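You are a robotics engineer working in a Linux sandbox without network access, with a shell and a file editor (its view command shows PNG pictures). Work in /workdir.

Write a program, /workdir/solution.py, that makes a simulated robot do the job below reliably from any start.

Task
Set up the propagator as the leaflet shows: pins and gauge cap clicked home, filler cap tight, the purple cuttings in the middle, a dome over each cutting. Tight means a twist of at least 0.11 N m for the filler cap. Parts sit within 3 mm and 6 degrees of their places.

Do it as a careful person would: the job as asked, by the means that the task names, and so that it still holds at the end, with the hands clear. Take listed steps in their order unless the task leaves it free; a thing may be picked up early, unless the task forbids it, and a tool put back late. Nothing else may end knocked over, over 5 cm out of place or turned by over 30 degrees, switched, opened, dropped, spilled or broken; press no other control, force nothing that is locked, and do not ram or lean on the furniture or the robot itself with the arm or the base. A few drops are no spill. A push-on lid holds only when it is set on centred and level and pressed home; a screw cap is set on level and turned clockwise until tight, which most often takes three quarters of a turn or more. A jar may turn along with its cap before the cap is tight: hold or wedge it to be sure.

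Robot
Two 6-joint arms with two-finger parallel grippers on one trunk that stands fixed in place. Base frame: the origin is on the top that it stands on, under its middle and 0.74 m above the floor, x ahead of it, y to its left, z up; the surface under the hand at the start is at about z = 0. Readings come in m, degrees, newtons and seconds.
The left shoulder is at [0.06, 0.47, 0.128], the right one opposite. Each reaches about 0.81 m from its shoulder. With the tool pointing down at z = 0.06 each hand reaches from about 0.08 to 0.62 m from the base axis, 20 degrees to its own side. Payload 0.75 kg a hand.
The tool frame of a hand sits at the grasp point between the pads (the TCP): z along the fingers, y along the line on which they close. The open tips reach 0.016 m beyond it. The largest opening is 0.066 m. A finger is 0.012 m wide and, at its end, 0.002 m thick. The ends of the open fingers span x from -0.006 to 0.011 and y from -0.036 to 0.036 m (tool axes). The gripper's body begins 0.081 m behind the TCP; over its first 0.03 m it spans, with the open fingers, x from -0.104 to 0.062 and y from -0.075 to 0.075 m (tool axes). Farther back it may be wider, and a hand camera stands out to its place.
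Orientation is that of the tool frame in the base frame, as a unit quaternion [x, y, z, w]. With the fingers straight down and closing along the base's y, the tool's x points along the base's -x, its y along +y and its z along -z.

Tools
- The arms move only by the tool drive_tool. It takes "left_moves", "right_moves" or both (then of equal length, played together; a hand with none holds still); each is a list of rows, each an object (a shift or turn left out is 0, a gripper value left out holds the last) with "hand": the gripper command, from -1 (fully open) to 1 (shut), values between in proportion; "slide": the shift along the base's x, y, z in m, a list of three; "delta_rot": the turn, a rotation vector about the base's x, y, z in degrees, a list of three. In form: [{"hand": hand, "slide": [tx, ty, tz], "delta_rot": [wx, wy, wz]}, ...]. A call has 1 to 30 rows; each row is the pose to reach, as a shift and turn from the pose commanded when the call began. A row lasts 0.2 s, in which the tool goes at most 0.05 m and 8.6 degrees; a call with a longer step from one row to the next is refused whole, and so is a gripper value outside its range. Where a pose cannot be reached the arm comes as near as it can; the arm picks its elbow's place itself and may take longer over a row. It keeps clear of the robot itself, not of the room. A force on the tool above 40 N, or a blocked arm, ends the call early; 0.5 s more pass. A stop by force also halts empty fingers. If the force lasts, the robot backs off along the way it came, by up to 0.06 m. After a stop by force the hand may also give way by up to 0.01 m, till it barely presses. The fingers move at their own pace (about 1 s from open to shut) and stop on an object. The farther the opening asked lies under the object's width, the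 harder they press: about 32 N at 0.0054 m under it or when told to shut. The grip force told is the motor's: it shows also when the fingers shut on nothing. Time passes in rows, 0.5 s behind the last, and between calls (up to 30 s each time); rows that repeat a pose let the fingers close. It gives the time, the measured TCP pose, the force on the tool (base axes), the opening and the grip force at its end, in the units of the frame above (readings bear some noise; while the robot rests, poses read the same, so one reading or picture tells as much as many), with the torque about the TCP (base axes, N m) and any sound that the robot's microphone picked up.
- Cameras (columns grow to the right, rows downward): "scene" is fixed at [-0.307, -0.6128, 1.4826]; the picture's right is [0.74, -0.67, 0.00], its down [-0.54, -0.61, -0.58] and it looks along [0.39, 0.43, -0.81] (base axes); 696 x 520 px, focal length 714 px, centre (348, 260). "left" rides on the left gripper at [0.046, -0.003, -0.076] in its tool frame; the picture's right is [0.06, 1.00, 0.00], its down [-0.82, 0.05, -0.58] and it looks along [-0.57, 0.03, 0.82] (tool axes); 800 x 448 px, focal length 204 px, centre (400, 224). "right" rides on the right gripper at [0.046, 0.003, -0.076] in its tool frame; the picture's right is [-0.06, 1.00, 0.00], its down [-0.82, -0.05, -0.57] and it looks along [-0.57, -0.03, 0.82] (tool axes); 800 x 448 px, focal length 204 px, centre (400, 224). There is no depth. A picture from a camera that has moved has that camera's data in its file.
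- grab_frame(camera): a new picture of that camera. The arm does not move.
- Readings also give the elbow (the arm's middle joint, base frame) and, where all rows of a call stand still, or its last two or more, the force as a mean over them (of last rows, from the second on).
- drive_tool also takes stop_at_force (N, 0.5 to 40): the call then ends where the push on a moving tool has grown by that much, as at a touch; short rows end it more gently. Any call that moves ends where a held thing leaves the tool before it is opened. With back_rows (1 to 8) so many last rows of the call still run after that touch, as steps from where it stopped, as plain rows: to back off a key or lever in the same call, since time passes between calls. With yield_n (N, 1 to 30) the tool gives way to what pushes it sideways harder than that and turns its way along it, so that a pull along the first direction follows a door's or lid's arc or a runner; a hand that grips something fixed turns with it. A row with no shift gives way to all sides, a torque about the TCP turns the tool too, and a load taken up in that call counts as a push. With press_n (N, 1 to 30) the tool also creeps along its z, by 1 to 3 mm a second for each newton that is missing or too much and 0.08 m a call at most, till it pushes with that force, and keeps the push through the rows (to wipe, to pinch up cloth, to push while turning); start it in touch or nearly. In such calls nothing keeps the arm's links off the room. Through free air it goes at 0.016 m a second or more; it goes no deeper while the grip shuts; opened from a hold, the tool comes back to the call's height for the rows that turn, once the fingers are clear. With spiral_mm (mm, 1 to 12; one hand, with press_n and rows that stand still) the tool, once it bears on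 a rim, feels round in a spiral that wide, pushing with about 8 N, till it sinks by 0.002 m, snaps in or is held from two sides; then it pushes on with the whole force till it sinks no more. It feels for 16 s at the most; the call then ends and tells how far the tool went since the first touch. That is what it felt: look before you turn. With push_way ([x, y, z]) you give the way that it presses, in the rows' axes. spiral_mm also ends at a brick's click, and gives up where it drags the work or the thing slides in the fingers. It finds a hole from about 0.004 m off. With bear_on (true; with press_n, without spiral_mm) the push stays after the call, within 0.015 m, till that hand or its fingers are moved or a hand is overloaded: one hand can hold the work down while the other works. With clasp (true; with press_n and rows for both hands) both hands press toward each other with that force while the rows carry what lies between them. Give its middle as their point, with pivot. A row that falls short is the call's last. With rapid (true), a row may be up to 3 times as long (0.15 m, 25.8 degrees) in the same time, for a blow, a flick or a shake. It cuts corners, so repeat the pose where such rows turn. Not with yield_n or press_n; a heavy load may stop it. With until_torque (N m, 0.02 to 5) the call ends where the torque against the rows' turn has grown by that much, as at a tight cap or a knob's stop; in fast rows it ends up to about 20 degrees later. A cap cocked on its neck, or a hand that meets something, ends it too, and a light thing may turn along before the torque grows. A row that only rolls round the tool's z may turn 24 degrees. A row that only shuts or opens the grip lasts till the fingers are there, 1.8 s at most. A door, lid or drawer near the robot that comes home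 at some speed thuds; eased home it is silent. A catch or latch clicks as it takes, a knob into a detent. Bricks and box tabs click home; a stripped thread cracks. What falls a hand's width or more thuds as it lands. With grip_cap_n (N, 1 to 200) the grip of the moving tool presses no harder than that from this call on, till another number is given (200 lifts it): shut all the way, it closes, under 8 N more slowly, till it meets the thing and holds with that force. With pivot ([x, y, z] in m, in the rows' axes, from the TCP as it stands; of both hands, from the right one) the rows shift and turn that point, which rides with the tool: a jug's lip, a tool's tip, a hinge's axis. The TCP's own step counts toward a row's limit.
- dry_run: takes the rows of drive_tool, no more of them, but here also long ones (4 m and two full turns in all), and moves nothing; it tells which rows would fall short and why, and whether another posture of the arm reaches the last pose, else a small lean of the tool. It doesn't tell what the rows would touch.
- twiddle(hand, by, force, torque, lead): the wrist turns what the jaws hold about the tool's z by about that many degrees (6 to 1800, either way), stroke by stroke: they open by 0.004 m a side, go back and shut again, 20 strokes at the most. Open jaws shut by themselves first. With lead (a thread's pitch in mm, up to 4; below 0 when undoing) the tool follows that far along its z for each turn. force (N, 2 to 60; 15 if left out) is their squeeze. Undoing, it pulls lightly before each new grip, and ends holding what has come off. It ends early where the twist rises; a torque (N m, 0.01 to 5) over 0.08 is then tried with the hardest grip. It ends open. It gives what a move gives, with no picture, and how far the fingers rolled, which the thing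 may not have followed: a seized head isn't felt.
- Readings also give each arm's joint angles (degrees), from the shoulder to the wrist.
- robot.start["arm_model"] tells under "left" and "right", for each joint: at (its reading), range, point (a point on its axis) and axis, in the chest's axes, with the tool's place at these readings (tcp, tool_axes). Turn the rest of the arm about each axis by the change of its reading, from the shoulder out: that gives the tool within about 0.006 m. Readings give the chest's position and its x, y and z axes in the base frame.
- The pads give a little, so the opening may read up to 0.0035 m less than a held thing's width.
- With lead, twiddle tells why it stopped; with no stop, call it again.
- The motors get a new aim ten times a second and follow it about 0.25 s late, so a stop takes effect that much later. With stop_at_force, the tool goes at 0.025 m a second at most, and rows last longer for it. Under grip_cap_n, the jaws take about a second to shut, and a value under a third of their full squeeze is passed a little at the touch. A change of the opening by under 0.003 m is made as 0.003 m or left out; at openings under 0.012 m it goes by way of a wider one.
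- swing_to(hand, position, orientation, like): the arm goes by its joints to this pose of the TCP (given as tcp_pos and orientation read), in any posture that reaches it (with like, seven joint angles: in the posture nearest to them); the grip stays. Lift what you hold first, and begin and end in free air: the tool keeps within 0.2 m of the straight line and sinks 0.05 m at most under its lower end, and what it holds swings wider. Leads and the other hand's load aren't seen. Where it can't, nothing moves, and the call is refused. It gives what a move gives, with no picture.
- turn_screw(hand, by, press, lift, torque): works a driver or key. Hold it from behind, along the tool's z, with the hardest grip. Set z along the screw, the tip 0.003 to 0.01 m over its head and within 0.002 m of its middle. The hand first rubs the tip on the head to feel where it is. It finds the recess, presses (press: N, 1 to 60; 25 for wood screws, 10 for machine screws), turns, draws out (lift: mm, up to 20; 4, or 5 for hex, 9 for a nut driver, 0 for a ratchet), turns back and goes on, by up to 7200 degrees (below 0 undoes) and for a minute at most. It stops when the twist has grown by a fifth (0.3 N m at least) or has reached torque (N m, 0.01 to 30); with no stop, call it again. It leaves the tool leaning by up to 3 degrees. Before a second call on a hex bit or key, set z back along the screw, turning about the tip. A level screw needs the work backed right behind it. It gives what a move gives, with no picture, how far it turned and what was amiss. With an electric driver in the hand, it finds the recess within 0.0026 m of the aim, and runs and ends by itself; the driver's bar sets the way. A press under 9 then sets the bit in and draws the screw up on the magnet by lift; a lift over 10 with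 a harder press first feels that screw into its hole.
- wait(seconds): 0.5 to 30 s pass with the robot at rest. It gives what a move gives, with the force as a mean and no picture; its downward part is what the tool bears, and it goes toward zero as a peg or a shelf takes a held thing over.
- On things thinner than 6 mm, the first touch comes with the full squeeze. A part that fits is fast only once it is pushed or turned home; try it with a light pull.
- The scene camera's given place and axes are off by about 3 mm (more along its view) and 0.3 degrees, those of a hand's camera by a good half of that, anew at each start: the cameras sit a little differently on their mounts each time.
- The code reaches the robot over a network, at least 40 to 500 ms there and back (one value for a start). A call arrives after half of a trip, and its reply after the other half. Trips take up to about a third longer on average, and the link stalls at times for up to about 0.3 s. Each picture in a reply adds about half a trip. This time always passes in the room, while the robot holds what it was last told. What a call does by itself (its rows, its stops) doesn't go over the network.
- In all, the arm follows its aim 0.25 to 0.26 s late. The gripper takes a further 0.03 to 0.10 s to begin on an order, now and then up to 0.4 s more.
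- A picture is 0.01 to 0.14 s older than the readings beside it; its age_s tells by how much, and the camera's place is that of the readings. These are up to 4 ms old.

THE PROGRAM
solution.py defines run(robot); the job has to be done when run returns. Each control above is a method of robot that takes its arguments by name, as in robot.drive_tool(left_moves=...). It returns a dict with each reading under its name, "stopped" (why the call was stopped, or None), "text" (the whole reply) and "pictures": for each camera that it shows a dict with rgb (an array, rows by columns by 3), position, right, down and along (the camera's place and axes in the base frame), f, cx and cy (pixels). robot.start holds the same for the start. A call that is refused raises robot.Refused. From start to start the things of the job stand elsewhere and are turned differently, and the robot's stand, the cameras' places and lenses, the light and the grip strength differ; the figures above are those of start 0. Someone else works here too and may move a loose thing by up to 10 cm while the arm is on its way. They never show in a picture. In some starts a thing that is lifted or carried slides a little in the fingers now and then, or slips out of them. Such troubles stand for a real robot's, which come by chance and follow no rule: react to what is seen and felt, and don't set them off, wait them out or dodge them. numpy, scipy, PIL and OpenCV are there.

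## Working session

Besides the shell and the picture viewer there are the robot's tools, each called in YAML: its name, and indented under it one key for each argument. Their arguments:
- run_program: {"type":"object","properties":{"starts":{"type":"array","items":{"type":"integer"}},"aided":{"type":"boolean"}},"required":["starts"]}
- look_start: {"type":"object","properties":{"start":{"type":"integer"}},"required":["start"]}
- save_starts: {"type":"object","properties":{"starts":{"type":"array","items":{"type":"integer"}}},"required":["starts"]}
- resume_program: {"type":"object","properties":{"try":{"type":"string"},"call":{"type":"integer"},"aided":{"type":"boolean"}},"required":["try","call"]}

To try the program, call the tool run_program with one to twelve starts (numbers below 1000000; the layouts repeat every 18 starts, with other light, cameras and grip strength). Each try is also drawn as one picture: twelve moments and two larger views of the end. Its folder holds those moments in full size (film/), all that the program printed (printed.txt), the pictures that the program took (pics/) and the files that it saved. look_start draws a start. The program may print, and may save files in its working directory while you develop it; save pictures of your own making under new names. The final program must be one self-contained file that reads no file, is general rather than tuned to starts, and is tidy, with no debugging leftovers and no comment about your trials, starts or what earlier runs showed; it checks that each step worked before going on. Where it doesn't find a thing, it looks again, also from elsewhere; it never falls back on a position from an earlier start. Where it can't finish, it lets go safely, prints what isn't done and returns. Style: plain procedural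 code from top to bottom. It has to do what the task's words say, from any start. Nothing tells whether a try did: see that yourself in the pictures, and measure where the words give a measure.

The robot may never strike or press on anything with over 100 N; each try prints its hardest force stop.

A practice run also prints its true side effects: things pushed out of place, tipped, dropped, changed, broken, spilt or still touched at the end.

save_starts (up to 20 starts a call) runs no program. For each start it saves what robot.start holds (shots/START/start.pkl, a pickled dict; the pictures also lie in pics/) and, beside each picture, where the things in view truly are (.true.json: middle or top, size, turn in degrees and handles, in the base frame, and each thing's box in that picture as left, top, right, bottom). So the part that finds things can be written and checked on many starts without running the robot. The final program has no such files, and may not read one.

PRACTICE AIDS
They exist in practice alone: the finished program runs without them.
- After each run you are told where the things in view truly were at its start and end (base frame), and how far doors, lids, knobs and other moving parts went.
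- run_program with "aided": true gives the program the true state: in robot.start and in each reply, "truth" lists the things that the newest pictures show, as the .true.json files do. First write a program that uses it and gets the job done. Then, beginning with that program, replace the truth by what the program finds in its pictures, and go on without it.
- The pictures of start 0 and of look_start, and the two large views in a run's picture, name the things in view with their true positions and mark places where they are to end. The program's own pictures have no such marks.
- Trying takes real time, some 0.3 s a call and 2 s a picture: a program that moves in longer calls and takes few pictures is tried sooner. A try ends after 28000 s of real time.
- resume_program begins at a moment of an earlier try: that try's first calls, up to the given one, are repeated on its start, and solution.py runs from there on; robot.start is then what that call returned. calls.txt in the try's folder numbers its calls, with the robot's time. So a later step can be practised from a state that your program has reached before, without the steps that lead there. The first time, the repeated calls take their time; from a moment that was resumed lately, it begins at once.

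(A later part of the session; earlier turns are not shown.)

```bash
cd /workdir && cat src/c_find.py src/d_move.py
```

```text
# ---------------------------------------------------------------- finding things

COUNT = {'deck': 1, 'trough': 1, 'pin': 2, 'filler cap': 1, 'tube': 1, 'float': 1, 'gauge cap': 1,
         'pot': 4, 'cutting': 4, 'dome': 4}
# The tilts of its axis at which a part can rest on the table.
TILTS = {'deck': [0], 'trough': [0], 'pin': [90], 'filler cap': [0], 'tube': [0, 86], 'float': [0, 90],
         'gauge cap': [0, 90], 'pot': [0, 68], 'cutting': [0, 90], 'dome': [0, 90]}
CELL, FARTHEST = 2 * MM, 0.6
TABLE_X, TABLE_Y = CELL * np.arange(-48, 372), CELL * np.arange(-240, 378)


def resting(kind, tilt, yaw=0.0, place=(0, 0)):
    """The pose of a part on the table with its middle over a place."""
    axes = turn(UP * yaw) @ turn([0, tilt * DEG, 0])
    size = SHAPE[kind]['size'][SHAPE[kind]['colour'] != 'hole']
    lowest = (size[:, 1:3] * np.cos(tilt * DEG) - size[:, 3:5] * np.sin(tilt * DEG)).min() if tilt else 0.0
    return pose([*(place - axes[:2, 2] * HEIGHT[kind] / 2), -lowest], axes)


def resting_doubt(kind, tilt, across):
    if tilt:
        return doubt(across, 0.3, 1.5, 2.5 * across)
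    return doubt(across, 0.3, 1.2, 1) if kind in RACKED_SHAPE else doubt(across, 0.05, 0.1, 0.5 * across)


def floor_maps(views, layers):
    """For each (colour, height): how well the views agree that this colour is at that height over the table."""
    sums = {layer: np.zeros((2, len(TABLE_X), len(TABLE_Y)), np.float32) for layer in layers}
    for view in views:
        camera = camera_pose(view)
        for colour, height in layers:
            plane = np.column_stack([[0, CELL, 0], [CELL, 0, 0], [TABLE_X[0], TABLE_Y[0], height] - camera[:3, 3]])
            lens = np.array([[view['f'], 0, view['centre'][0]], [0, view['f'], view['centre'][1]], [0, 0, 1]])
            mapping = lens @ camera[:3, :3].T @ plane
            free, like = (cv2.warpPerspective(image, mapping, (len(TABLE_Y), len(TABLE_X)),
                                              flags=cv2.INTER_LINEAR | cv2.WARP_INVERSE_MAP)
                          for image in (view['free'], np.clip(likeness(view, colour), -2, 2)))
            dx, dy, dz = TABLE_X[:, None] - camera[0, 3], TABLE_Y - camera[1, 3], height - camera[2, 3]
            ahead = dx * camera[0, 2] + dy * camera[1, 2] + dz * camera[2, 2] > 0
            weight = free * ahead / (dx ** 2 + dy ** 2 + dz ** 2) ** 1.5
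            sums[colour, height] += [like * weight, weight]
    return {layer: total / (weight + 5) for layer, (total, weight) in sums.items()}


def cross_sections(kind, tilt, level):
    """For each colour of a resting part: (colour, height) and a stencil of its widest cross-section."""
    frame, sections = resting(kind, tilt), {}
    count = int(np.hypot(HEIGHT[kind] / 2, RADIUS[kind]) / CELL) + 6
    x, y = np.mgrid[-count:count + 1, -count:count + 1] * CELL
    for body in filter(None, (SHAPE[kind], CLEAR_SHAPE.get(kind))):
        for colour in set(body['colour']) - {'hole', 'side', 'rim', 'thread', 'pink'}:
            size = body['size'][body['colour'] == colour]
            height = apply(frame, UP * size[size[:, 3:].sum(1).argmax(), 1:3].mean())[2]
            own = {key: values[np.isin(body['colour'], (colour, 'hole'))] for key, values in body.items()}
            inside = contains(own, apply(inverse(frame), np.dstack([x, y, height + 0 * x])))
            around = ndimage.binary_dilation(inside, iterations=4) & ~ndimage.binary_dilation(inside)
            sections[colour, round(height + level, 3)] = (inside / inside.sum() - around / around.sum()).astype(np.float32)
    return sections


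def sightings(views, kinds, near=None, level=0.0):
    """Where the views show the colour and footprint of a part that rests at this level: (kind, pose, doubt)."""
    stances = {(kind, tilt): cross_sections(kind, tilt, level) for kind in kinds for tilt in TILTS[kind]}
    maps, found = floor_maps(views, {layer for sections in stances.values() for layer in sections}), []
    for (kind, tilt), sections in stances.items():
        long = SHAPE[kind]['box'].any()
        yaws = np.arange(0, 180, 2.0) if long else np.arange(0, 360, 15.0) if tilt else [0.0]
        best, best_yaw = np.zeros((2, len(TABLE_X), len(TABLE_Y)), np.float32)
        for yaw in yaws:
            score = np.mean([cv2.filter2D(maps[layer], -1, ndimage.rotate(stencil, yaw, reshape=False, order=1))
                             for layer, stencil in sections.items()], 0)
            best_yaw, best = np.where(score > best, yaw, best_yaw), np.maximum(score, best)
        best *= (TABLE_X[:, None] < FARTHEST) & (TABLE_Y > -0.38)
        if near is not None:
            best *= np.hypot(TABLE_X[:, None] - near[0], TABLE_Y - near[1]) < 0.2
        peaks = np.argwhere((best == ndimage.maximum_filter(best, 13)) & (best > 0.13))
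        for i, j in sorted(peaks, key=lambda peak: -best[tuple(peak)])[:1 if long else COUNT[kind] + 4]:
            yaw = best_yaw[i, j]
            for yaw in [yaw - 180] if kind == 'trough' else [yaw, yaw - 180] if tilt or long else [0]:
                frame = resting(kind, tilt, yaw * DEG, (TABLE_X[i], TABLE_Y[j]))
                for height in [level] + [RACK_FLOOR] * (kind in RACKED_SHAPE and not tilt):
                    found.append((kind, shifted(frame, UP * height), resting_doubt(kind, tilt, 2)))
    return found


def remember():
    return world['mean'].copy(), world['cov'].copy()


def recall(memory):
    world['mean'], world['cov'] = memory[0].copy(), memory[1].copy()


def clearest_views(part, views, most):
    """The nearest views that have the part's middle in the open."""
    ranked = []
    for view in views:
        camera = camera_pose(view)
        pixel, depth = project(view, camera, middle(part)[None])
        if depth[0] > 0.02 and sample(view['free'], pixel)[0]:
            ranked.append((norm(middle(part) - camera[:3, 3]), len(ranked), view))
    return [view for _, _, view in sorted(ranked)[:most]]


def leaf_shares(part, views):
    """How much of the place of a cutting's leaves looks purple, and how much green."""
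    spots = apply(part_pose(part), np.mgrid[-4:5:4, -4:5:4, 65:91:5].reshape(3, -1).T * MM)
    votes, seen = np.zeros(2), 1.0
    for view in clearest_views(part, views, 5):
        pixels = project(view, camera_pose(view), spots)[0]
        votes += [sample(likeness(view, colour), pixels).sum() for colour in ('purple', 'lime')]
        seen += sample(view['free'], pixels).sum()
    return votes / seen


def end_share(deck, views):
    """How well the filler neck and the tube's hole fit, which alone tell the deck's ends apart."""
    found = [[0.0]]
    for view in clearest_views(deck, views, 6):
        edges = part_edges(deck, view)
        if len(edges['points']):
            offsets, clear = edge_offsets(view, edges, 1.5)
            local = apply(inverse(own_pose(deck)), edges['points'])
            found.append((clear * (abs(offsets) < 1))[np.hypot(abs(local[:, 0]) - TUBE_X * MM, local[:, 1]) < 0.012])
    return np.concatenate(found).mean()


def try_sighting(kind, frame, sigma, views):
    """How well a sighting's whole shape fits the views, and its sharpened pose. The belief stays as it was."""
    memory, shares = remember(), []
    part = new_part(kind, frame, sigma)
    for view in clearest_views(part, views, 4):
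        begin_view(view)
        shares.append(match(view, part, (2, 1.5), least=0.4))
        if len(shares) == 2 and max(share or 0 for share in shares) < 0.25:
            break
    frame, shares = own_pose(part), sorted(share for share in shares if share is not None)
    quality = np.mean(shares[-3:]) * (1 if len(shares) > 1 else 0.8) if shares else 0.0
    if kind == 'cutting':
        quality = (0.15 + 0.85 * quality) * ramp(leaf_shares(part, views).max(), 0.3, 0.55)
    if kind == 'deck':
        quality = (quality + end_share(part, views)) / 2
    recall(memory)
    return quality, frame


def overlap(part, other):
    """Whether two parts claim the same spot on the table."""
    if other['done'] or {'trough', 'deck'} & {part['kind'], other['kind']}:
        return part['kind'] == other['kind'] and norm(middle(part) - middle(other)) < 1.2 * RADIUS[part['kind']]
    return norm(middle(part) - middle(other)) < 0.7 * (RADIUS[part['kind']] + RADIUS[other['kind']]) + 8 * MM


def of_kind(kind):
    return [part for part in world['parts'] if part['kind'] == kind]


def missing_kinds():
    return [kind for kind in COUNT if len(of_kind(kind)) < COUNT[kind]]


def find_parts(views, kinds, near=None, hints=()):
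    """Add the missing parts of these kinds that the views show, the best fitting first."""
    tried = [(*try_sighting(kind, frame, sigma, views), kind, sigma)
             for kind, frame, sigma in [*sightings(views, kinds, near), *hints]]
    for quality, frame, kind, sigma in sorted(tried, key=lambda entry: -entry[0]):
        if quality > 0.42 and kind in missing_kinds():
            part = new_part(kind, frame, 0.75 * sigma)
            if not any(overlap(part, other) for other in world['parts']):
                part.update(quality=quality, purple=kind == 'cutting' and np.argmax(leaf_shares(part, views)) == 0)
                world['parts'].append(part)


def calibrate_on_deck(views):
    """Bring the cameras' first large errors down by the deck alone, always taking the best view next."""
    seeds = []
    for view in [view for view in views if view['hand'] == 'left'][:4]:
        for kind, frame, _ in sightings([view], ['deck']):
            memory = remember()
            part = new_part(kind, frame, doubt(15, 0.05, 0.1, 3))
            share = match(view, part, (5, 3, 2, 1.5)) or 0
            seeds.append((share * np.sqrt(len(part_edges(part, view)['pixels'])), len(seeds), frame))
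            recall(memory)
    if not seeds:
        return False
    deck = new_part('deck', max(seeds)[2], doubt(15, 0.05, 0.1, 3))
    for hand in HANDS:
        waiting = [view for view in views if view['hand'] == hand]
        while waiting:
            gains = []
            for view in waiting:
                memory = remember()
                share = match(view, deck, (5, 3, 2, 1.5)) or 0
                gains.append((share > 0.5) * share ** 3 * np.sqrt(len(part_edges(deck, view)['pixels'])))
                recall(memory)
            if max(gains) == 0:
                break
            view = waiting.pop(int(np.argmax(gains)))
            begin_view(view)
            match(view, deck, (5, 3, 2, 1.5), least=0.5)
    return True


def refine(view, parts, reach=0.4):
    """Match the nearer of these parts in a view."""
    begin_view(view)
    eye = camera_pose(view)[:3, 3]
    for part in sorted(parts, key=lambda part: norm(middle(part) - eye) - RADIUS[part['kind']]):
        if norm(middle(part) - eye) < reach:
            match(view, part, (2, 1.5), least=0.55)


# ---------------------------------------------------------------- the room left by other things

VOXEL = 3 * CELL
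LEAFLET_SLOPE, LEAFLET_HEIGHT = np.tan(60 * DEG), 0.29


def carved_heights(views):
    """The heights of whatever else stands on the table: space that no view shows to be empty."""
    centres = np.stack(np.meshgrid(TABLE_X[1::3], TABLE_Y[1::3], np.arange(VOXEL / 2, 0.14, VOXEL), indexing='ij'), -1)
    bare = np.argwhere(floor_maps(views, [('table', 0.0)])['table', 0.0] > 0.7)
    rim = cv2.convexHull(bare.astype(np.int32))[:, 0] * CELL + [TABLE_X[0], TABLE_Y[0]]
    rim = np.vstack([segment([*a, 0], [*b, 0], 0.01)[:, :3] for a, b in zip(rim, np.roll(rim, 1, 0))])
    empty, filled = np.zeros((2,) + centres.shape[:3], np.float32)
    for view in views:
        camera = camera_pose(view)
        telling = np.zeros_like(view['free'])
        for value, points in [(1, rim)] + [(0, apply(part_pose(part), hull_points(part['kind'], 3 * MM)))
                                           for part in world['parts']]:
            pixels, depth = project(view, camera, points)
            if (depth > 0.01).sum() > 2:
                cv2.fillConvexPoly(telling, cv2.convexHull(pixels[depth > 0.01].astype(np.int32)), value)
        table = cv2.erode(likeness(view, 'table'), np.ones((2, 2)))
        pixels, depth = project(view, camera, centres)
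        pixels = pixels.reshape(len(pixels), -1, 2)
        weight = (depth > 0.01) / np.maximum(norm(centres - camera[:3, 3], axis=3) / 0.3, 1) ** 3
        empty += weight * sample(table, pixels).reshape(weight.shape)
        filled += weight * sample((1 - table) * telling * view['free'], pixels).reshape(weight.shape)
    solid = (filled > 1.0) & (empty < 0.25)
    solid = np.logical_and.accumulate(ndimage.binary_closing(np.pad(solid, 2, 'edge'))[2:-2, 2:-2, 2:-2], 2)
    return np.kron(ndimage.binary_opening(solid, np.ones((2, 2, 1))).sum(2) * VOXEL, np.ones((3, 3)))


def printed_points(views):
    """Places of marks that two views both show."""
    seen, points = [], [np.zeros((0, 3))]
    for view in views:
        grey = np.clip((view['rgb'] / view['white']).mean(2) * 200, 0, 255).astype(np.uint8)
        keys, marks = cv2.SIFT_create(1500, contrastThreshold=0.02).detectAndCompute(grey, view['free'])
        if not keys:
            continue
        camera, spots = camera_pose(view), (np.array([key.pt for key in keys]) - view['centre']) / view['f']
        eye, rays = camera[:3, 3], unit(np.column_stack([spots, np.ones(len(spots))])) @ camera[:3, :3].T
        for other_eye, other_rays, other_marks in seen:
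            if 0.05 < norm(other_eye - eye) < 0.35:
                pairs = cv2.BFMatcher(crossCheck=True).match(marks, other_marks)
                pairs = np.array([(p.queryIdx, p.trainIdx) for p in pairs if p.distance < 250], int).reshape(-1, 2)
                first, second = rays[pairs[:, 0]], other_rays[pairs[:, 1]]
                normal = np.cross(first, second)
                sine = np.maximum(norm(normal, axis=1), 1e-6)
                reach = (np.cross(other_eye - eye, second) * normal).sum(1) / sine ** 2
                meet = (abs(normal @ (other_eye - eye)) < 1.5 * MM * sine) & (reach > 0.1) & (sine > 0.17)
                points.append(eye + first[meet] * reach[meet, None])
        seen.append((eye, rays, marks))
    return np.vstack(points)


def leaflet_heights(views):
    """The leaflets are as white as the table, so they are found by their print: many marks in one leaning plane."""
    points = printed_points(views)
    points = points[(points[:, 0] > 0.45) & (points[:, 2] > 0.02) & (points[:, 2] < LEAFLET_HEIGHT)]
    for part in world['parts']:
        points = points[norm(points[:, :2] - middle(part)[:2], axis=1) > 0.035]
    feet, sides = points[:, 0] - points[:, 2] / LEAFLET_SLOPE, points[:, 1]
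    heights = np.zeros((len(TABLE_X), len(TABLE_Y)))
    for foot, side in zip(feet, sides):
        beside = abs(sides - side) < 0.04
        if (beside & (abs(feet - foot) < 2.5 * MM)).sum() > max(6, 0.25 * beside.sum()):
            strip = abs(TABLE_Y - side) < 0.035
            slope = np.clip((TABLE_X[:, None] - foot) * LEAFLET_SLOPE, 0, LEAFLET_HEIGHT)
            heights[:, strip] = np.maximum(heights[:, strip], slope)
    return heights


def solid_points(solid, margin=0.0):
    """Points around one solid of a part, in the part's frame."""
    colour, (is_box, x, z0, z1, a, b) = solid[0], np.array(solid[1]) * MM
    points = []
    for z in np.linspace(z0 - margin, z1 + margin, int((z1 - z0) / 0.02) + 2):
        if is_box:
            points += [[along, side * (b + margin), z] for along in np.linspace(-a - margin, a + margin, 19)
                       for side in (-1, 0, 1)]
        else:
            radius = np.interp(z, (z0, z1), (a, b)) + margin + (colour == 'leaf') * 4 * MM
            points += list(circle(x, z, radius, 0.01)[:, :3])
    return np.array(points)


def hull_points(kind, margin=0.0):
    return np.vstack([solid_points(solid, margin) for solid in SOLIDS[kind] + CLEAR_SOLIDS.get(kind, [])
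                      if solid[0] != 'hole'])


def understand(views):
    """From the first round of pictures: the cameras' errors, the parts and the room."""
    for view in views:
        match(view, None, (10, 5, 2, 1.5) if view is views[0] or view['hand'] != last else (2, 1.5), least=0.6)
        last = view['hand']
    for view in views:
        mask_fingers(view)
    if not calibrate_on_deck(views):
        return
    for _ in range(2):
        find_parts(views, missing_kinds())
        for view in views:
            refine(view, world['parts'])
    world['room'] = np.maximum(carved_heights(views), leaflet_heights(views))


# ---------------------------------------------------------------- moving

REACH = 0.59
# A tool that stays this far above its goal has met something.
BLOCKED = 6 * MM
COMPLIANCE = np.array([0, 0.2, 0.11, 0.7, 0.7, 0]) * DEG


class Setback(Exception):
    """A step did not work out."""


# A picture that shows nothing usable can also make the sums fail.
MISHAPS = (Setback, ValueError, IndexError, cv2.error)


def require(condition, trouble):
    if not condition:
        raise Setback(trouble)


def call(name, **arguments):
    try:
        reply = getattr(world['robot'], name)(**arguments)
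    except world['robot'].Refused as refusal:
        raise Setback(f'{name} was refused ({refusal})')
    if 'left_tcp_pos' in reply:
        world['reply'] = reply
    world['snapped'] |= any(sound in str(reply.get('heard')) for sound in ('snap', 'click'))
    return reply


def look(hand):
    reply = call('wait', seconds=0.5)
    view = make_view(hand, call('grab_frame', camera=hand)['pictures'][hand], reply)
    begin_view(view)
    return view


def grip(hand, width, force=200):
    """Open or shut the fingers, and return their opening."""
    rows = [{'hand': float(np.clip(1 - 2 * width / MAX_OPENING, -1, 1))}] * 3
    return call('drive_tool', grip_cap_n=force, **{hand + '_moves': rows})[hand + '_width']


def softness(hand, joints):
    """How far the soft joints sag from their aim, and how far friction holds them back to either side of that."""
    load = chain(hand, joints)[3]
    return (np.array([0, 0.16 + 0.172 * load[1], 0.1 * load[2], 0.7 * load[3], 0.7 * load[4], 0]) * DEG,
            np.array([0.12, 0.4 + 0.109 * abs(load[1]), 0.3, 0.14, 0.22, 0.15]) * DEG)


def joints_at(hand, tool):
    """The joint readings at which the tool truly has this pose, or None."""
    joints = joints_for(hand, nudged(tool, -arm_values(hand, SLOP)))
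    return None if joints is None else joints - joint_error(hand, joints)


def regain_aim(hand):
    """After a stop, or a call that moves by itself: make the arm's present pose its known aim."""
    joints = read_joints(hand, world['reply'])
    aim = chain(hand, joints - softness(hand, joints)[0])[0]
    world['arms'][hand] = {'aim': aim, 'bias': np.zeros(6), 'sure': True}
    try:
        call('swing_to', hand=hand, position=aim[:3, 3].tolist(),
             orientation=Rotation.from_matrix(aim[:3, :3]).as_quat().tolist())
    except Setback:
        world['arms'][hand]['sure'] = False


def rows_for(hand, aims):
    rows, last = [], np.zeros(3)
    for aim in aims:
        slide, rotation = np.split(twist_to(world['arms'][hand]['aim'], aim), 2)
        last = min(rotation, rotation - 2 * np.pi * unit(rotation), key=lambda vector: norm(vector - last))
        rows.append({'slide': slide.tolist(), 'delta_rot': (last / DEG).tolist()})
    return {hand + '_moves': rows}


def drive(hand, aims):
    for first in range(0, len(aims), 30):
        reply = call('drive_tool', **rows_for(hand, aims[first:first + 30]))
        world['arms'][hand]['aim'] = aims[first:first + 30][-1]
        if reply['stopped'] or 'out of reach' in reply['text']:
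            regain_aim(hand)
            raise Setback(f'the {hand} arm did not get through')


def roll(hand, angle):
    """Turn the tool clockwise about its own axis, and return the torque that stands against it."""
    aim = world['arms'][hand]['aim']
    drive(hand, [aim @ pose(axes=turn(UP * share * angle)) for share in (0.3, 0.7, 1, 1, 1)])
    return world['reply'][hand + '_torque'][2]


def paced(hand, leg, step):
    """One set of joint angles for each row along a leg, slowing down at its end."""
    tools = [chain(hand, joints)[0] for joints in leg]
    moves = np.array([twist_to(a, b) for a, b in zip(tools, tools[1:])])
    rows = np.cumsum(np.r_[0, np.maximum(norm(moves[:, :3], axis=1) / step, norm(moves[:, 3:], axis=1) / 0.12) + 1e-6])
    count = int(rows[-1]) + 1
    times = np.r_[np.arange(1, count), count - 0.45, count - 0.12, count] if count > 1 else np.ones(1)
    return np.column_stack([np.interp(times / count * rows[-1], rows, angles) for angles in np.transpose(leg)])


def follow(hand, legs, step=0.03, free=True):
    """Drive along legs of joint readings, aiming beyond them by the joints' sag and friction."""
    arm, last, way = world['arms'][hand], read_joints(hand, world['reply']), np.zeros(6)
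    aims = [arm['aim']]
    for joints in np.vstack([paced(hand, leg, step) for leg in legs if len(leg) > 1]):
        way, last = np.clip(way + (joints - last) / (0.1 * DEG), -1, 1), joints
        sag, friction = softness(hand, joints)
        start = aims[-1]
        move = twist_to(start, chain(hand, joints - sag + friction * way - arm['bias'])[0])
        count = int(max(norm(move[:3]) / 0.045, norm(move[3:]) / 0.14)) + 1
        aims += [nudged(start, move * (k + 1) / count) for k in range(count)]
    drive(hand, aims[1:] + aims[-1:])
    if free and tool_pose(hand)[2, 3] - true_tool(hand, last)[2, 3] < BLOCKED:
        arm['bias'] += 0.4 * np.clip(read_joints(hand, world['reply']) - last, -0.01, 0.01)


def within_reach(hand, tool):
    """The pose, drawn level towards the shoulder as far as the arm needs."""
    wrist = tool[:3, 3] - HAND_LENGTH * tool[:3, 2] - SHOULDER[hand]
    span = np.sqrt(max(REACH ** 2 - wrist[2] ** 2, 0))
    return shifted(tool, wrist * [1, 1, 0] * min(0, span / norm(wrist[:2]) - 1))


def straight(hand, start, end):
    """A leg of joint readings that takes the tool along a straight line."""
    move = twist_to(start, end)
    shares = np.linspace(0, 1, int(norm(move[:3]) / 0.01 + norm(move[3:]) / 0.1) + 2)
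    leg = [joints_at(hand, within_reach(hand, nudged(start, move * share))) for share in shares]
    require(all(joints is not None for joints in leg), f'the {hand} arm cannot reach its way')
    return np.clip(np.unwrap(leg, axis=0), *JOINT_RANGE)


def move(hand, tool, step=0.015, free=True):
    """Go straight to a pose, and return what is left of the way."""
    follow(hand, [straight(hand, tool_pose(hand), tool)], step, free)
    return tool[:3, 3] - tool_pose(hand)[:3, 3]


def settle(hand, tool, within, heights=(0, 0, 0), upright=0.5):
    """Go to a pose by way of these heights over it (mm), until the tool is close enough; height counts by a share."""
    for height in heights:
        left = move(hand, shifted(tool, UP * height * MM))
        if norm(left * [1, 1, upright]) < within and height < 3 or left[2] < -BLOCKED:
            break


def descend(hand, tool):
    """Go down to a pose slowly and in short stages. Where something is in the way, ease off and return False."""
    start = tool_pose(hand)
    way = twist_to(start, tool)
    for share in np.linspace(0, 1, int(norm(way[:3]) / 0.015) + 2)[1:]:
        if move(hand, nudged(start, way * share), 0.006, free=False)[2] < -BLOCKED:
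            move(hand, tool_pose(hand), free=False)
            return False
    return True


def push(hand, tool, force):
    """Aim so far beyond a pose that the soft joints push straight down there with about this force."""
    joints = joints_at(hand, tool)
    read, points, lines, _ = chain(hand, joints)
    give = COMPLIANCE * jacobian(points, lines, read[:3, 3])[2] * force
    follow(hand, [np.array([read_joints(hand, world['reply']), joints - give])], 0.06, free=False)


def rise(hand, by, step=0.015):
    move(hand, shifted(tool_pose(hand), UP * by), step)
```

```bash
cd /workdir && cat src/e_plan.py
```

```text
# ---------------------------------------------------------------- planning grasps and ways

PINCH = np.array([3.5, 0, 10]) * MM
TIP = 15.6 * MM
SPARE_OPENING = 14 * MM
# For each kind: the height of the grip on it and its width there (mm), and the squeeze (N).
HOLD = {'deck': (12.5, 19.5, 200), 'pin': (29.5, 16.4, 200), 'filler cap': (13, 31.1, 200), 'tube': (60, 22.5, 20),
        'float': (79, 8.4, 20), 'gauge cap': (42, 21.4, 20), 'pot': (38, 38.6, 15), 'cutting': (44.5, 29.5, 5),
        'dome': (89, 13.5, 15)}
# How far above its final place each kind is lined up before it goes in, once or twice (mm).
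GAPS = {'deck': [12], 'pin': [26], 'filler cap': [15], 'tube': [56], 'float': [74], 'gauge cap': [30, 12], 'pot': [30],
        'cutting': [42], 'dome': [78, 16]}
COLLARED = ('pot', 'cutting', 'dome')
# The cost of a grasp in which the camera looks along the part, and so measures it poorly.
POOR_VIEW = {'pin': 3, 'tube': 3, 'float': 4, 'gauge cap': 3, 'cutting': 0.5}
LEANS = (0, 15, -15, 30, -30, 42, -42, 50, -50, 90, -90)
MARGINS = np.array([0, 2, 4, 7, 10, 15, 20]) * MM
# The gripper behind the fingers, as boxes in the tool's axes: x from and to, half width, z from and to (mm).
GRIPPER_BOXES = [(-22, 24, 76, -105, -78), (-35, 35, 32, -235, -88), (20, 63, 12, -93, -71), (-105, -30, 27, -142, -97)]
# Whatever travels keeps above the tallest loose thing, which may have been moved.
TRANSIT = 0.112
PARKING = {'left': pose([0.3, 0.58, 0.26], tool_axes(0)), 'right': pose([0.3, -0.47, 0.26], tool_axes(0))}


def gripper_points(opening):
    points = []
    for z in np.r_[15.6:-24:-4, -24:-82:-8]:
        low, high, inner, outer = (np.interp(-z, (-15.6, 39, 54, 82), values) for values in (
            (-1, -22, -27, -15), (8, 21, 28.5, 22), (0, 6, 7.6, 8), (2, 19.7, 23.5, 24)))
        points += [[x, side * (y + opening / MM / 2), z] for x in np.linspace(low, high, 4) for y in (inner, outer)
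                   for side in (-1, 1)]
    for x0, x1, half, z0, z1 in GRIPPER_BOXES:
        counts = np.array([x1 - x0, 2 * half, z1 - z0]) // 14 + 2
        grid = np.indices(counts).reshape(3, -1).T / (counts - 1)
        points += list([x0, -half, z0] + grid[(grid % 1 == 0).any(1)] * [x1 - x0, 2 * half, z1 - z0])
    return np.array(points) * MM


def cells(points):
    return (np.clip(np.round((points[..., 0] - TABLE_X[0]) / CELL).astype(int), 0, len(TABLE_X) - 1),
            np.clip(np.round((points[..., 1] - TABLE_Y[0]) / CELL).astype(int), 0, len(TABLE_Y) - 1))


def height_maps(without=None):
    """The heights of everything on the table, widened by each of the margins."""
    heights = world['room'].astype(np.float32)
    for part in world['parts']:
        if part is without or part['hand']:
            continue
        own, frame = np.zeros_like(heights), part_pose(part)
        for solid in SOLIDS[part['kind']] + CLEAR_SOLIDS.get(part['kind'], []):
            points = apply(frame, solid_points(solid))
            outline = cv2.convexHull(np.column_stack(cells(points)[::-1]).astype(np.int32))
            if solid[0] != 'hole':
                own = np.maximum(own, cv2.fillConvexPoly(np.zeros_like(own), outline, float(points[:, 2].max())))
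            elif part['kind'] == 'trough':
                cv2.fillConvexPoly(own, outline, float(points[:, 2].min()))
        heights = np.maximum(heights, own)
    discs = [np.hypot(*np.ogrid[-n:n + 1, -n:n + 1]) <= n + 0.3 for n in np.round(MARGINS / CELL).astype(int)]
    return np.array([cv2.dilate(heights, disc.astype(np.uint8)) for disc in discs])


def clearance(maps, points, slack=1.0):
    """The widest margin that these points keep; below zero, how deep they would be in something."""
    rows, columns = cells(points)
    depth = (maps[:, rows, columns] + MARGINS[:, None] * slack - points[:, 2]).max(1)
    return MARGINS[depth <= 0].max() if depth[0] <= 0 else -depth[0]


def comfortable(joints):
    return (joints is not None and (abs(joints - JOINT_RANGE.mean(0)) < np.ptp(JOINT_RANGE, axis=0) / 2 - 5 * DEG).all()
            and joints[2] > 39 * DEG and abs(joints[3]) < 100 * DEG and joints[4] > 15 * DEG)


def route(hand, goal):
    """Legs of joint readings to a pose: straight up, across at the lowest clear height, and straight down."""
    start, maps = tool_pose(hand), height_maps()
    held = [part for part in world['parts'] if part['hand'] == hand]
    points = np.vstack([gripper_points(world['reply'][hand + '_width'])]
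                       + [apply(own_pose(part), hull_points(part['kind'])) for part in held])
    near = norm(twist_to(start, goal) * [1, 1, 0, 0.1, 0.1, 0.1]) < 0.02
    best = -np.inf, None
    hang = max(tool[2, 3] - apply(tool, points)[:, 2].min() for tool in (start, goal))
    for height in np.arange(0.02 if near else TRANSIT + hang, 0.32, 0.015):
        up, down = (straight(hand, tool, shifted(tool, UP * max(height - tool[2, 3], 0))) for tool in (start, goal))
        across = np.linspace(up[-1], down[-1], int(abs(up[-1] - down[-1]).max() / 0.04) + 2)
        room = min(clearance(maps, apply(true_tool(hand, joints), points)) for joints in across)
        if room > best[0]:
            best = room, [leg for leg in (up, across, down[::-1]) if abs(leg[0] - leg[-1]).max() > 1e-4]
        if room >= (4 * MM if near else 15 * MM):
            break
    return best[1]


def can_go(hand, goal):
    """Whether the arm would get to a pose without meeting the robot's own body."""
    joints = np.vstack([leg[np.linspace(0, len(leg) - 1, 9).astype(int)] for leg in route(hand, goal)] or [[]])
    if not joints.size:
        return True
    try:
        return 'short' not in call('dry_run', **rows_for(hand, [chain(hand, row)[0] for row in joints]))['text']
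    except Setback:
        return False


def travel(hand, goal):
    legs = route(hand, goal)
    if legs:
        follow(hand, legs)
    if not world['arms'][hand]['sure']:
        regain_aim(hand)
        move(hand, goal)
    require(tool_pose(hand)[2, 3] < goal[2, 3] + 2 * BLOCKED, f'something is in the way of the {hand} hand')


def make_way_for(hand):
    other = HANDS[hand == 'left']
    if norm(tool_pose(other)[:3, 3] - PARKING[other][:3, 3]) > 0.05:
        travel(other, PARKING[other])


def squared(part):
    """The part's pose, turned about its axis so that its y is level when it lies and its x is ahead when it stands."""
    frame = part_pose(part)
    if part['kind'] == 'deck':
        return frame
    axis = frame[:3, 2]
    side = unit(np.cross(axis, [1, 0, 0]) if axis[2] > 0.85 else np.cross(UP, axis))
    return pose(frame[:3, 3], np.column_stack([np.cross(side, axis), side, axis]))


def grasp(kind, yaw, lean):
    """The tool's pose in the frame of the part that it holds. On a short collar, a leaning hand grips higher and
    nearer to the low corner of its fingertips."""
    slant = np.sin(lean * DEG) * (kind in COLLARED)
    pinch = PINCH * [0.3 if kind == 'filler cap' else 1, 1, 1] + [3 * MM * slant, 0, 0]
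    return pose(UP * (HOLD[kind][0] * MM + 3 * MM * min(abs(slant), 0.5)), tool_axes(yaw, lean)) @ pose(-pinch)


def off_the_table(tool):
    """The tool's pose, raised as far as the fingertips need."""
    return shifted(tool, UP * max(0.8 * MM - apply(tool, [[-1 * MM, 0, TIP], [8 * MM, 0, TIP]])[:, 2].min(), 0))


def ways_to_hold(kind, frame, maps, lift, screwing=False):
    """For each (hand, lean): the grasps on a part at this pose with their costs, the cheapest first.
    Grasps like those that were tried in vain cost more, and so do those that hide a dome's pot from the camera."""
    points = gripper_points(HOLD[kind][1] * MM + SPARE_OPENING)
    slack = ramp(points[:, 2], 0.0, -0.05)
    yaws = (90, -90) if kind == 'deck' else range(-180, 180, 15) if frame[2, 2] > 0.85 else (0, 180)
    ways = {}
    for lean in (0,) if kind == 'deck' or screwing else LEANS:
        for yaw in (45, -135) if screwing else yaws:
            tool = off_the_table(frame @ grasp(kind, yaw, lean))
            if tool[2, 2] > -0.6:
                continue
            room = clearance(maps, apply(tool, points), slack)
            cost = np.interp(room / MM, (-30, -0.1, 0, 2, 4, 7, 10, 15), (60, 20, 12, 6, 3, 1.2, 0.5, 0))
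            cost += (np.arccos(-tool[2, 2]) / (40 * DEG)) ** 2
            cost += POOR_VIEW.get(kind, 0) * np.interp(lean, (-90, -50, -15, 0, 15, 30), (0, 1, 1, 0.4, 0.2, 0))
            cost += 5 * (kind == 'dome' and frame[2, 3] > 0.05) * ramp(abs(lean), 30, 42)
            cost += 1.5 * sum(norm(twist_to(tool, tried) * [10, 10, 10, 1, 1, 1]) < 0.5 for tried in world['tried'])
            for hand in HANDS:
                low, high = (joints_for(hand, shifted(tool, UP * height)) for height in (0, lift))
                if comfortable(low) and comfortable(high) and not (screwing and low[5] > 70 * DEG):
                    strain = ramp(low[4], 40 * DEG, 15 * DEG) + 2 * ramp(high[2], 55 * DEG, 39 * DEG) + 0.1 * abs(low[5])
                    style = hand, yaw if kind == 'deck' else lean
                    ways.setdefault(style, []).append((cost + strain, yaw, lean))
    return {style: sorted(found) for style, found in ways.items()}


def cheapest(takes, puts):
    return min([(takes[style][0][0] + puts[style][0][0], style) for style in takes if takes[style] and puts.get(style)],
               default=(np.inf, None))


def resting_places(part, maps):
    """Poses on free spots of the table, where a part can wait for another grasp."""
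    kind = part['kind']
    tilt = 0 if part_pose(part)[2, 2] > 0.85 else TILTS[kind][-1]
    stances = [(tilt, yaw * DEG) for yaw in range(0, 360, 30) if tilt] + [(0, 0.0)] * (kind == 'dome' or not tilt)
    free = ndimage.distance_transform_edt(maps[0] < 1 * MM) * CELL
    reach = np.hypot(TABLE_X[:, None] - SHOULDER['left'][0], abs(TABLE_Y) + SHOULDER['left'][1])
    merit = np.minimum(free, 0.07) - 0.25 * np.maximum(reach - 0.56, 0)
    merit[free < (HEIGHT[kind] / 2 if tilt else RADIUS[kind]) + 10 * MM] = -1
    for foot, keep_off in ((np.zeros(2), 0.15), (SHOULDER['left'], 0.2), (SHOULDER['right'], 0.2)):
        merit[np.hypot(TABLE_X[:, None] - foot[0], TABLE_Y - foot[1]) < keep_off] = -1
    merit[(TABLE_X < 0.09) | (TABLE_X > 0.48)] = merit[:, (TABLE_Y < -0.2) | (TABLE_Y > 0.55)] = -1
    places = []
    for _ in range(6):
        i, j = np.unravel_index(merit.argmax(), merit.shape)
        if merit[i, j] > -1:
            places += [resting(kind, *stance, (TABLE_X[i], TABLE_Y[j])) for stance in stances]
        merit[np.hypot(TABLE_X[:, None] - TABLE_X[i], TABLE_Y - TABLE_Y[j]) < 0.05] = -1
    return places


def plan_transfer(part, goal):
    """How to move a part: (hand, grasp, the tool's pose for setting it down, a resting place or None for the goal)."""
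    kind, frame, maps = part['kind'], squared(part), height_maps(part)
    takes = ways_to_hold(kind, frame, maps, 0.07 if kind == 'cutting' else 0.04)
    puts = ways_to_hold(kind, goal, maps, (GAPS[kind][0] + 5) * MM, kind == 'filler cap')
    targets = [(0.0, None, puts)]
    stable = kind != 'deck' and (kind != 'float' or frame[2, 2] < 0.85)
    for _ in range(60):
        if stable and len(targets) == 1 and cheapest(takes, puts)[0] > 4:
            for place in resting_places(part, maps):
                ways = ways_to_hold(kind, place, maps, 0.04)
                targets.append((3 + cheapest(ways, puts)[0], place, ways))
        extra, place, ways = min(targets, key=lambda target: target[0] + cheapest(takes, target[2])[0])
        cost, style = cheapest(takes, ways)
        if not extra + cost < 50:
            break
        hand = style[0]
        make_way_for(hand)
        take = grasp(kind, *takes[style][0][1:])
        put = (goal if place is None else place) @ grasp(kind, *ways[style][0][1:])
        if not can_go(hand, off_the_table(frame @ take)):
            takes[style].pop(0)
        elif not can_go(hand, off_the_table(put)):
            ways[style].pop(0)
        else:
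            world['tried'] += [frame @ take, put]
            return hand, take, put, place
    raise Setback(f'there is no clear grasp on the {kind}')
```

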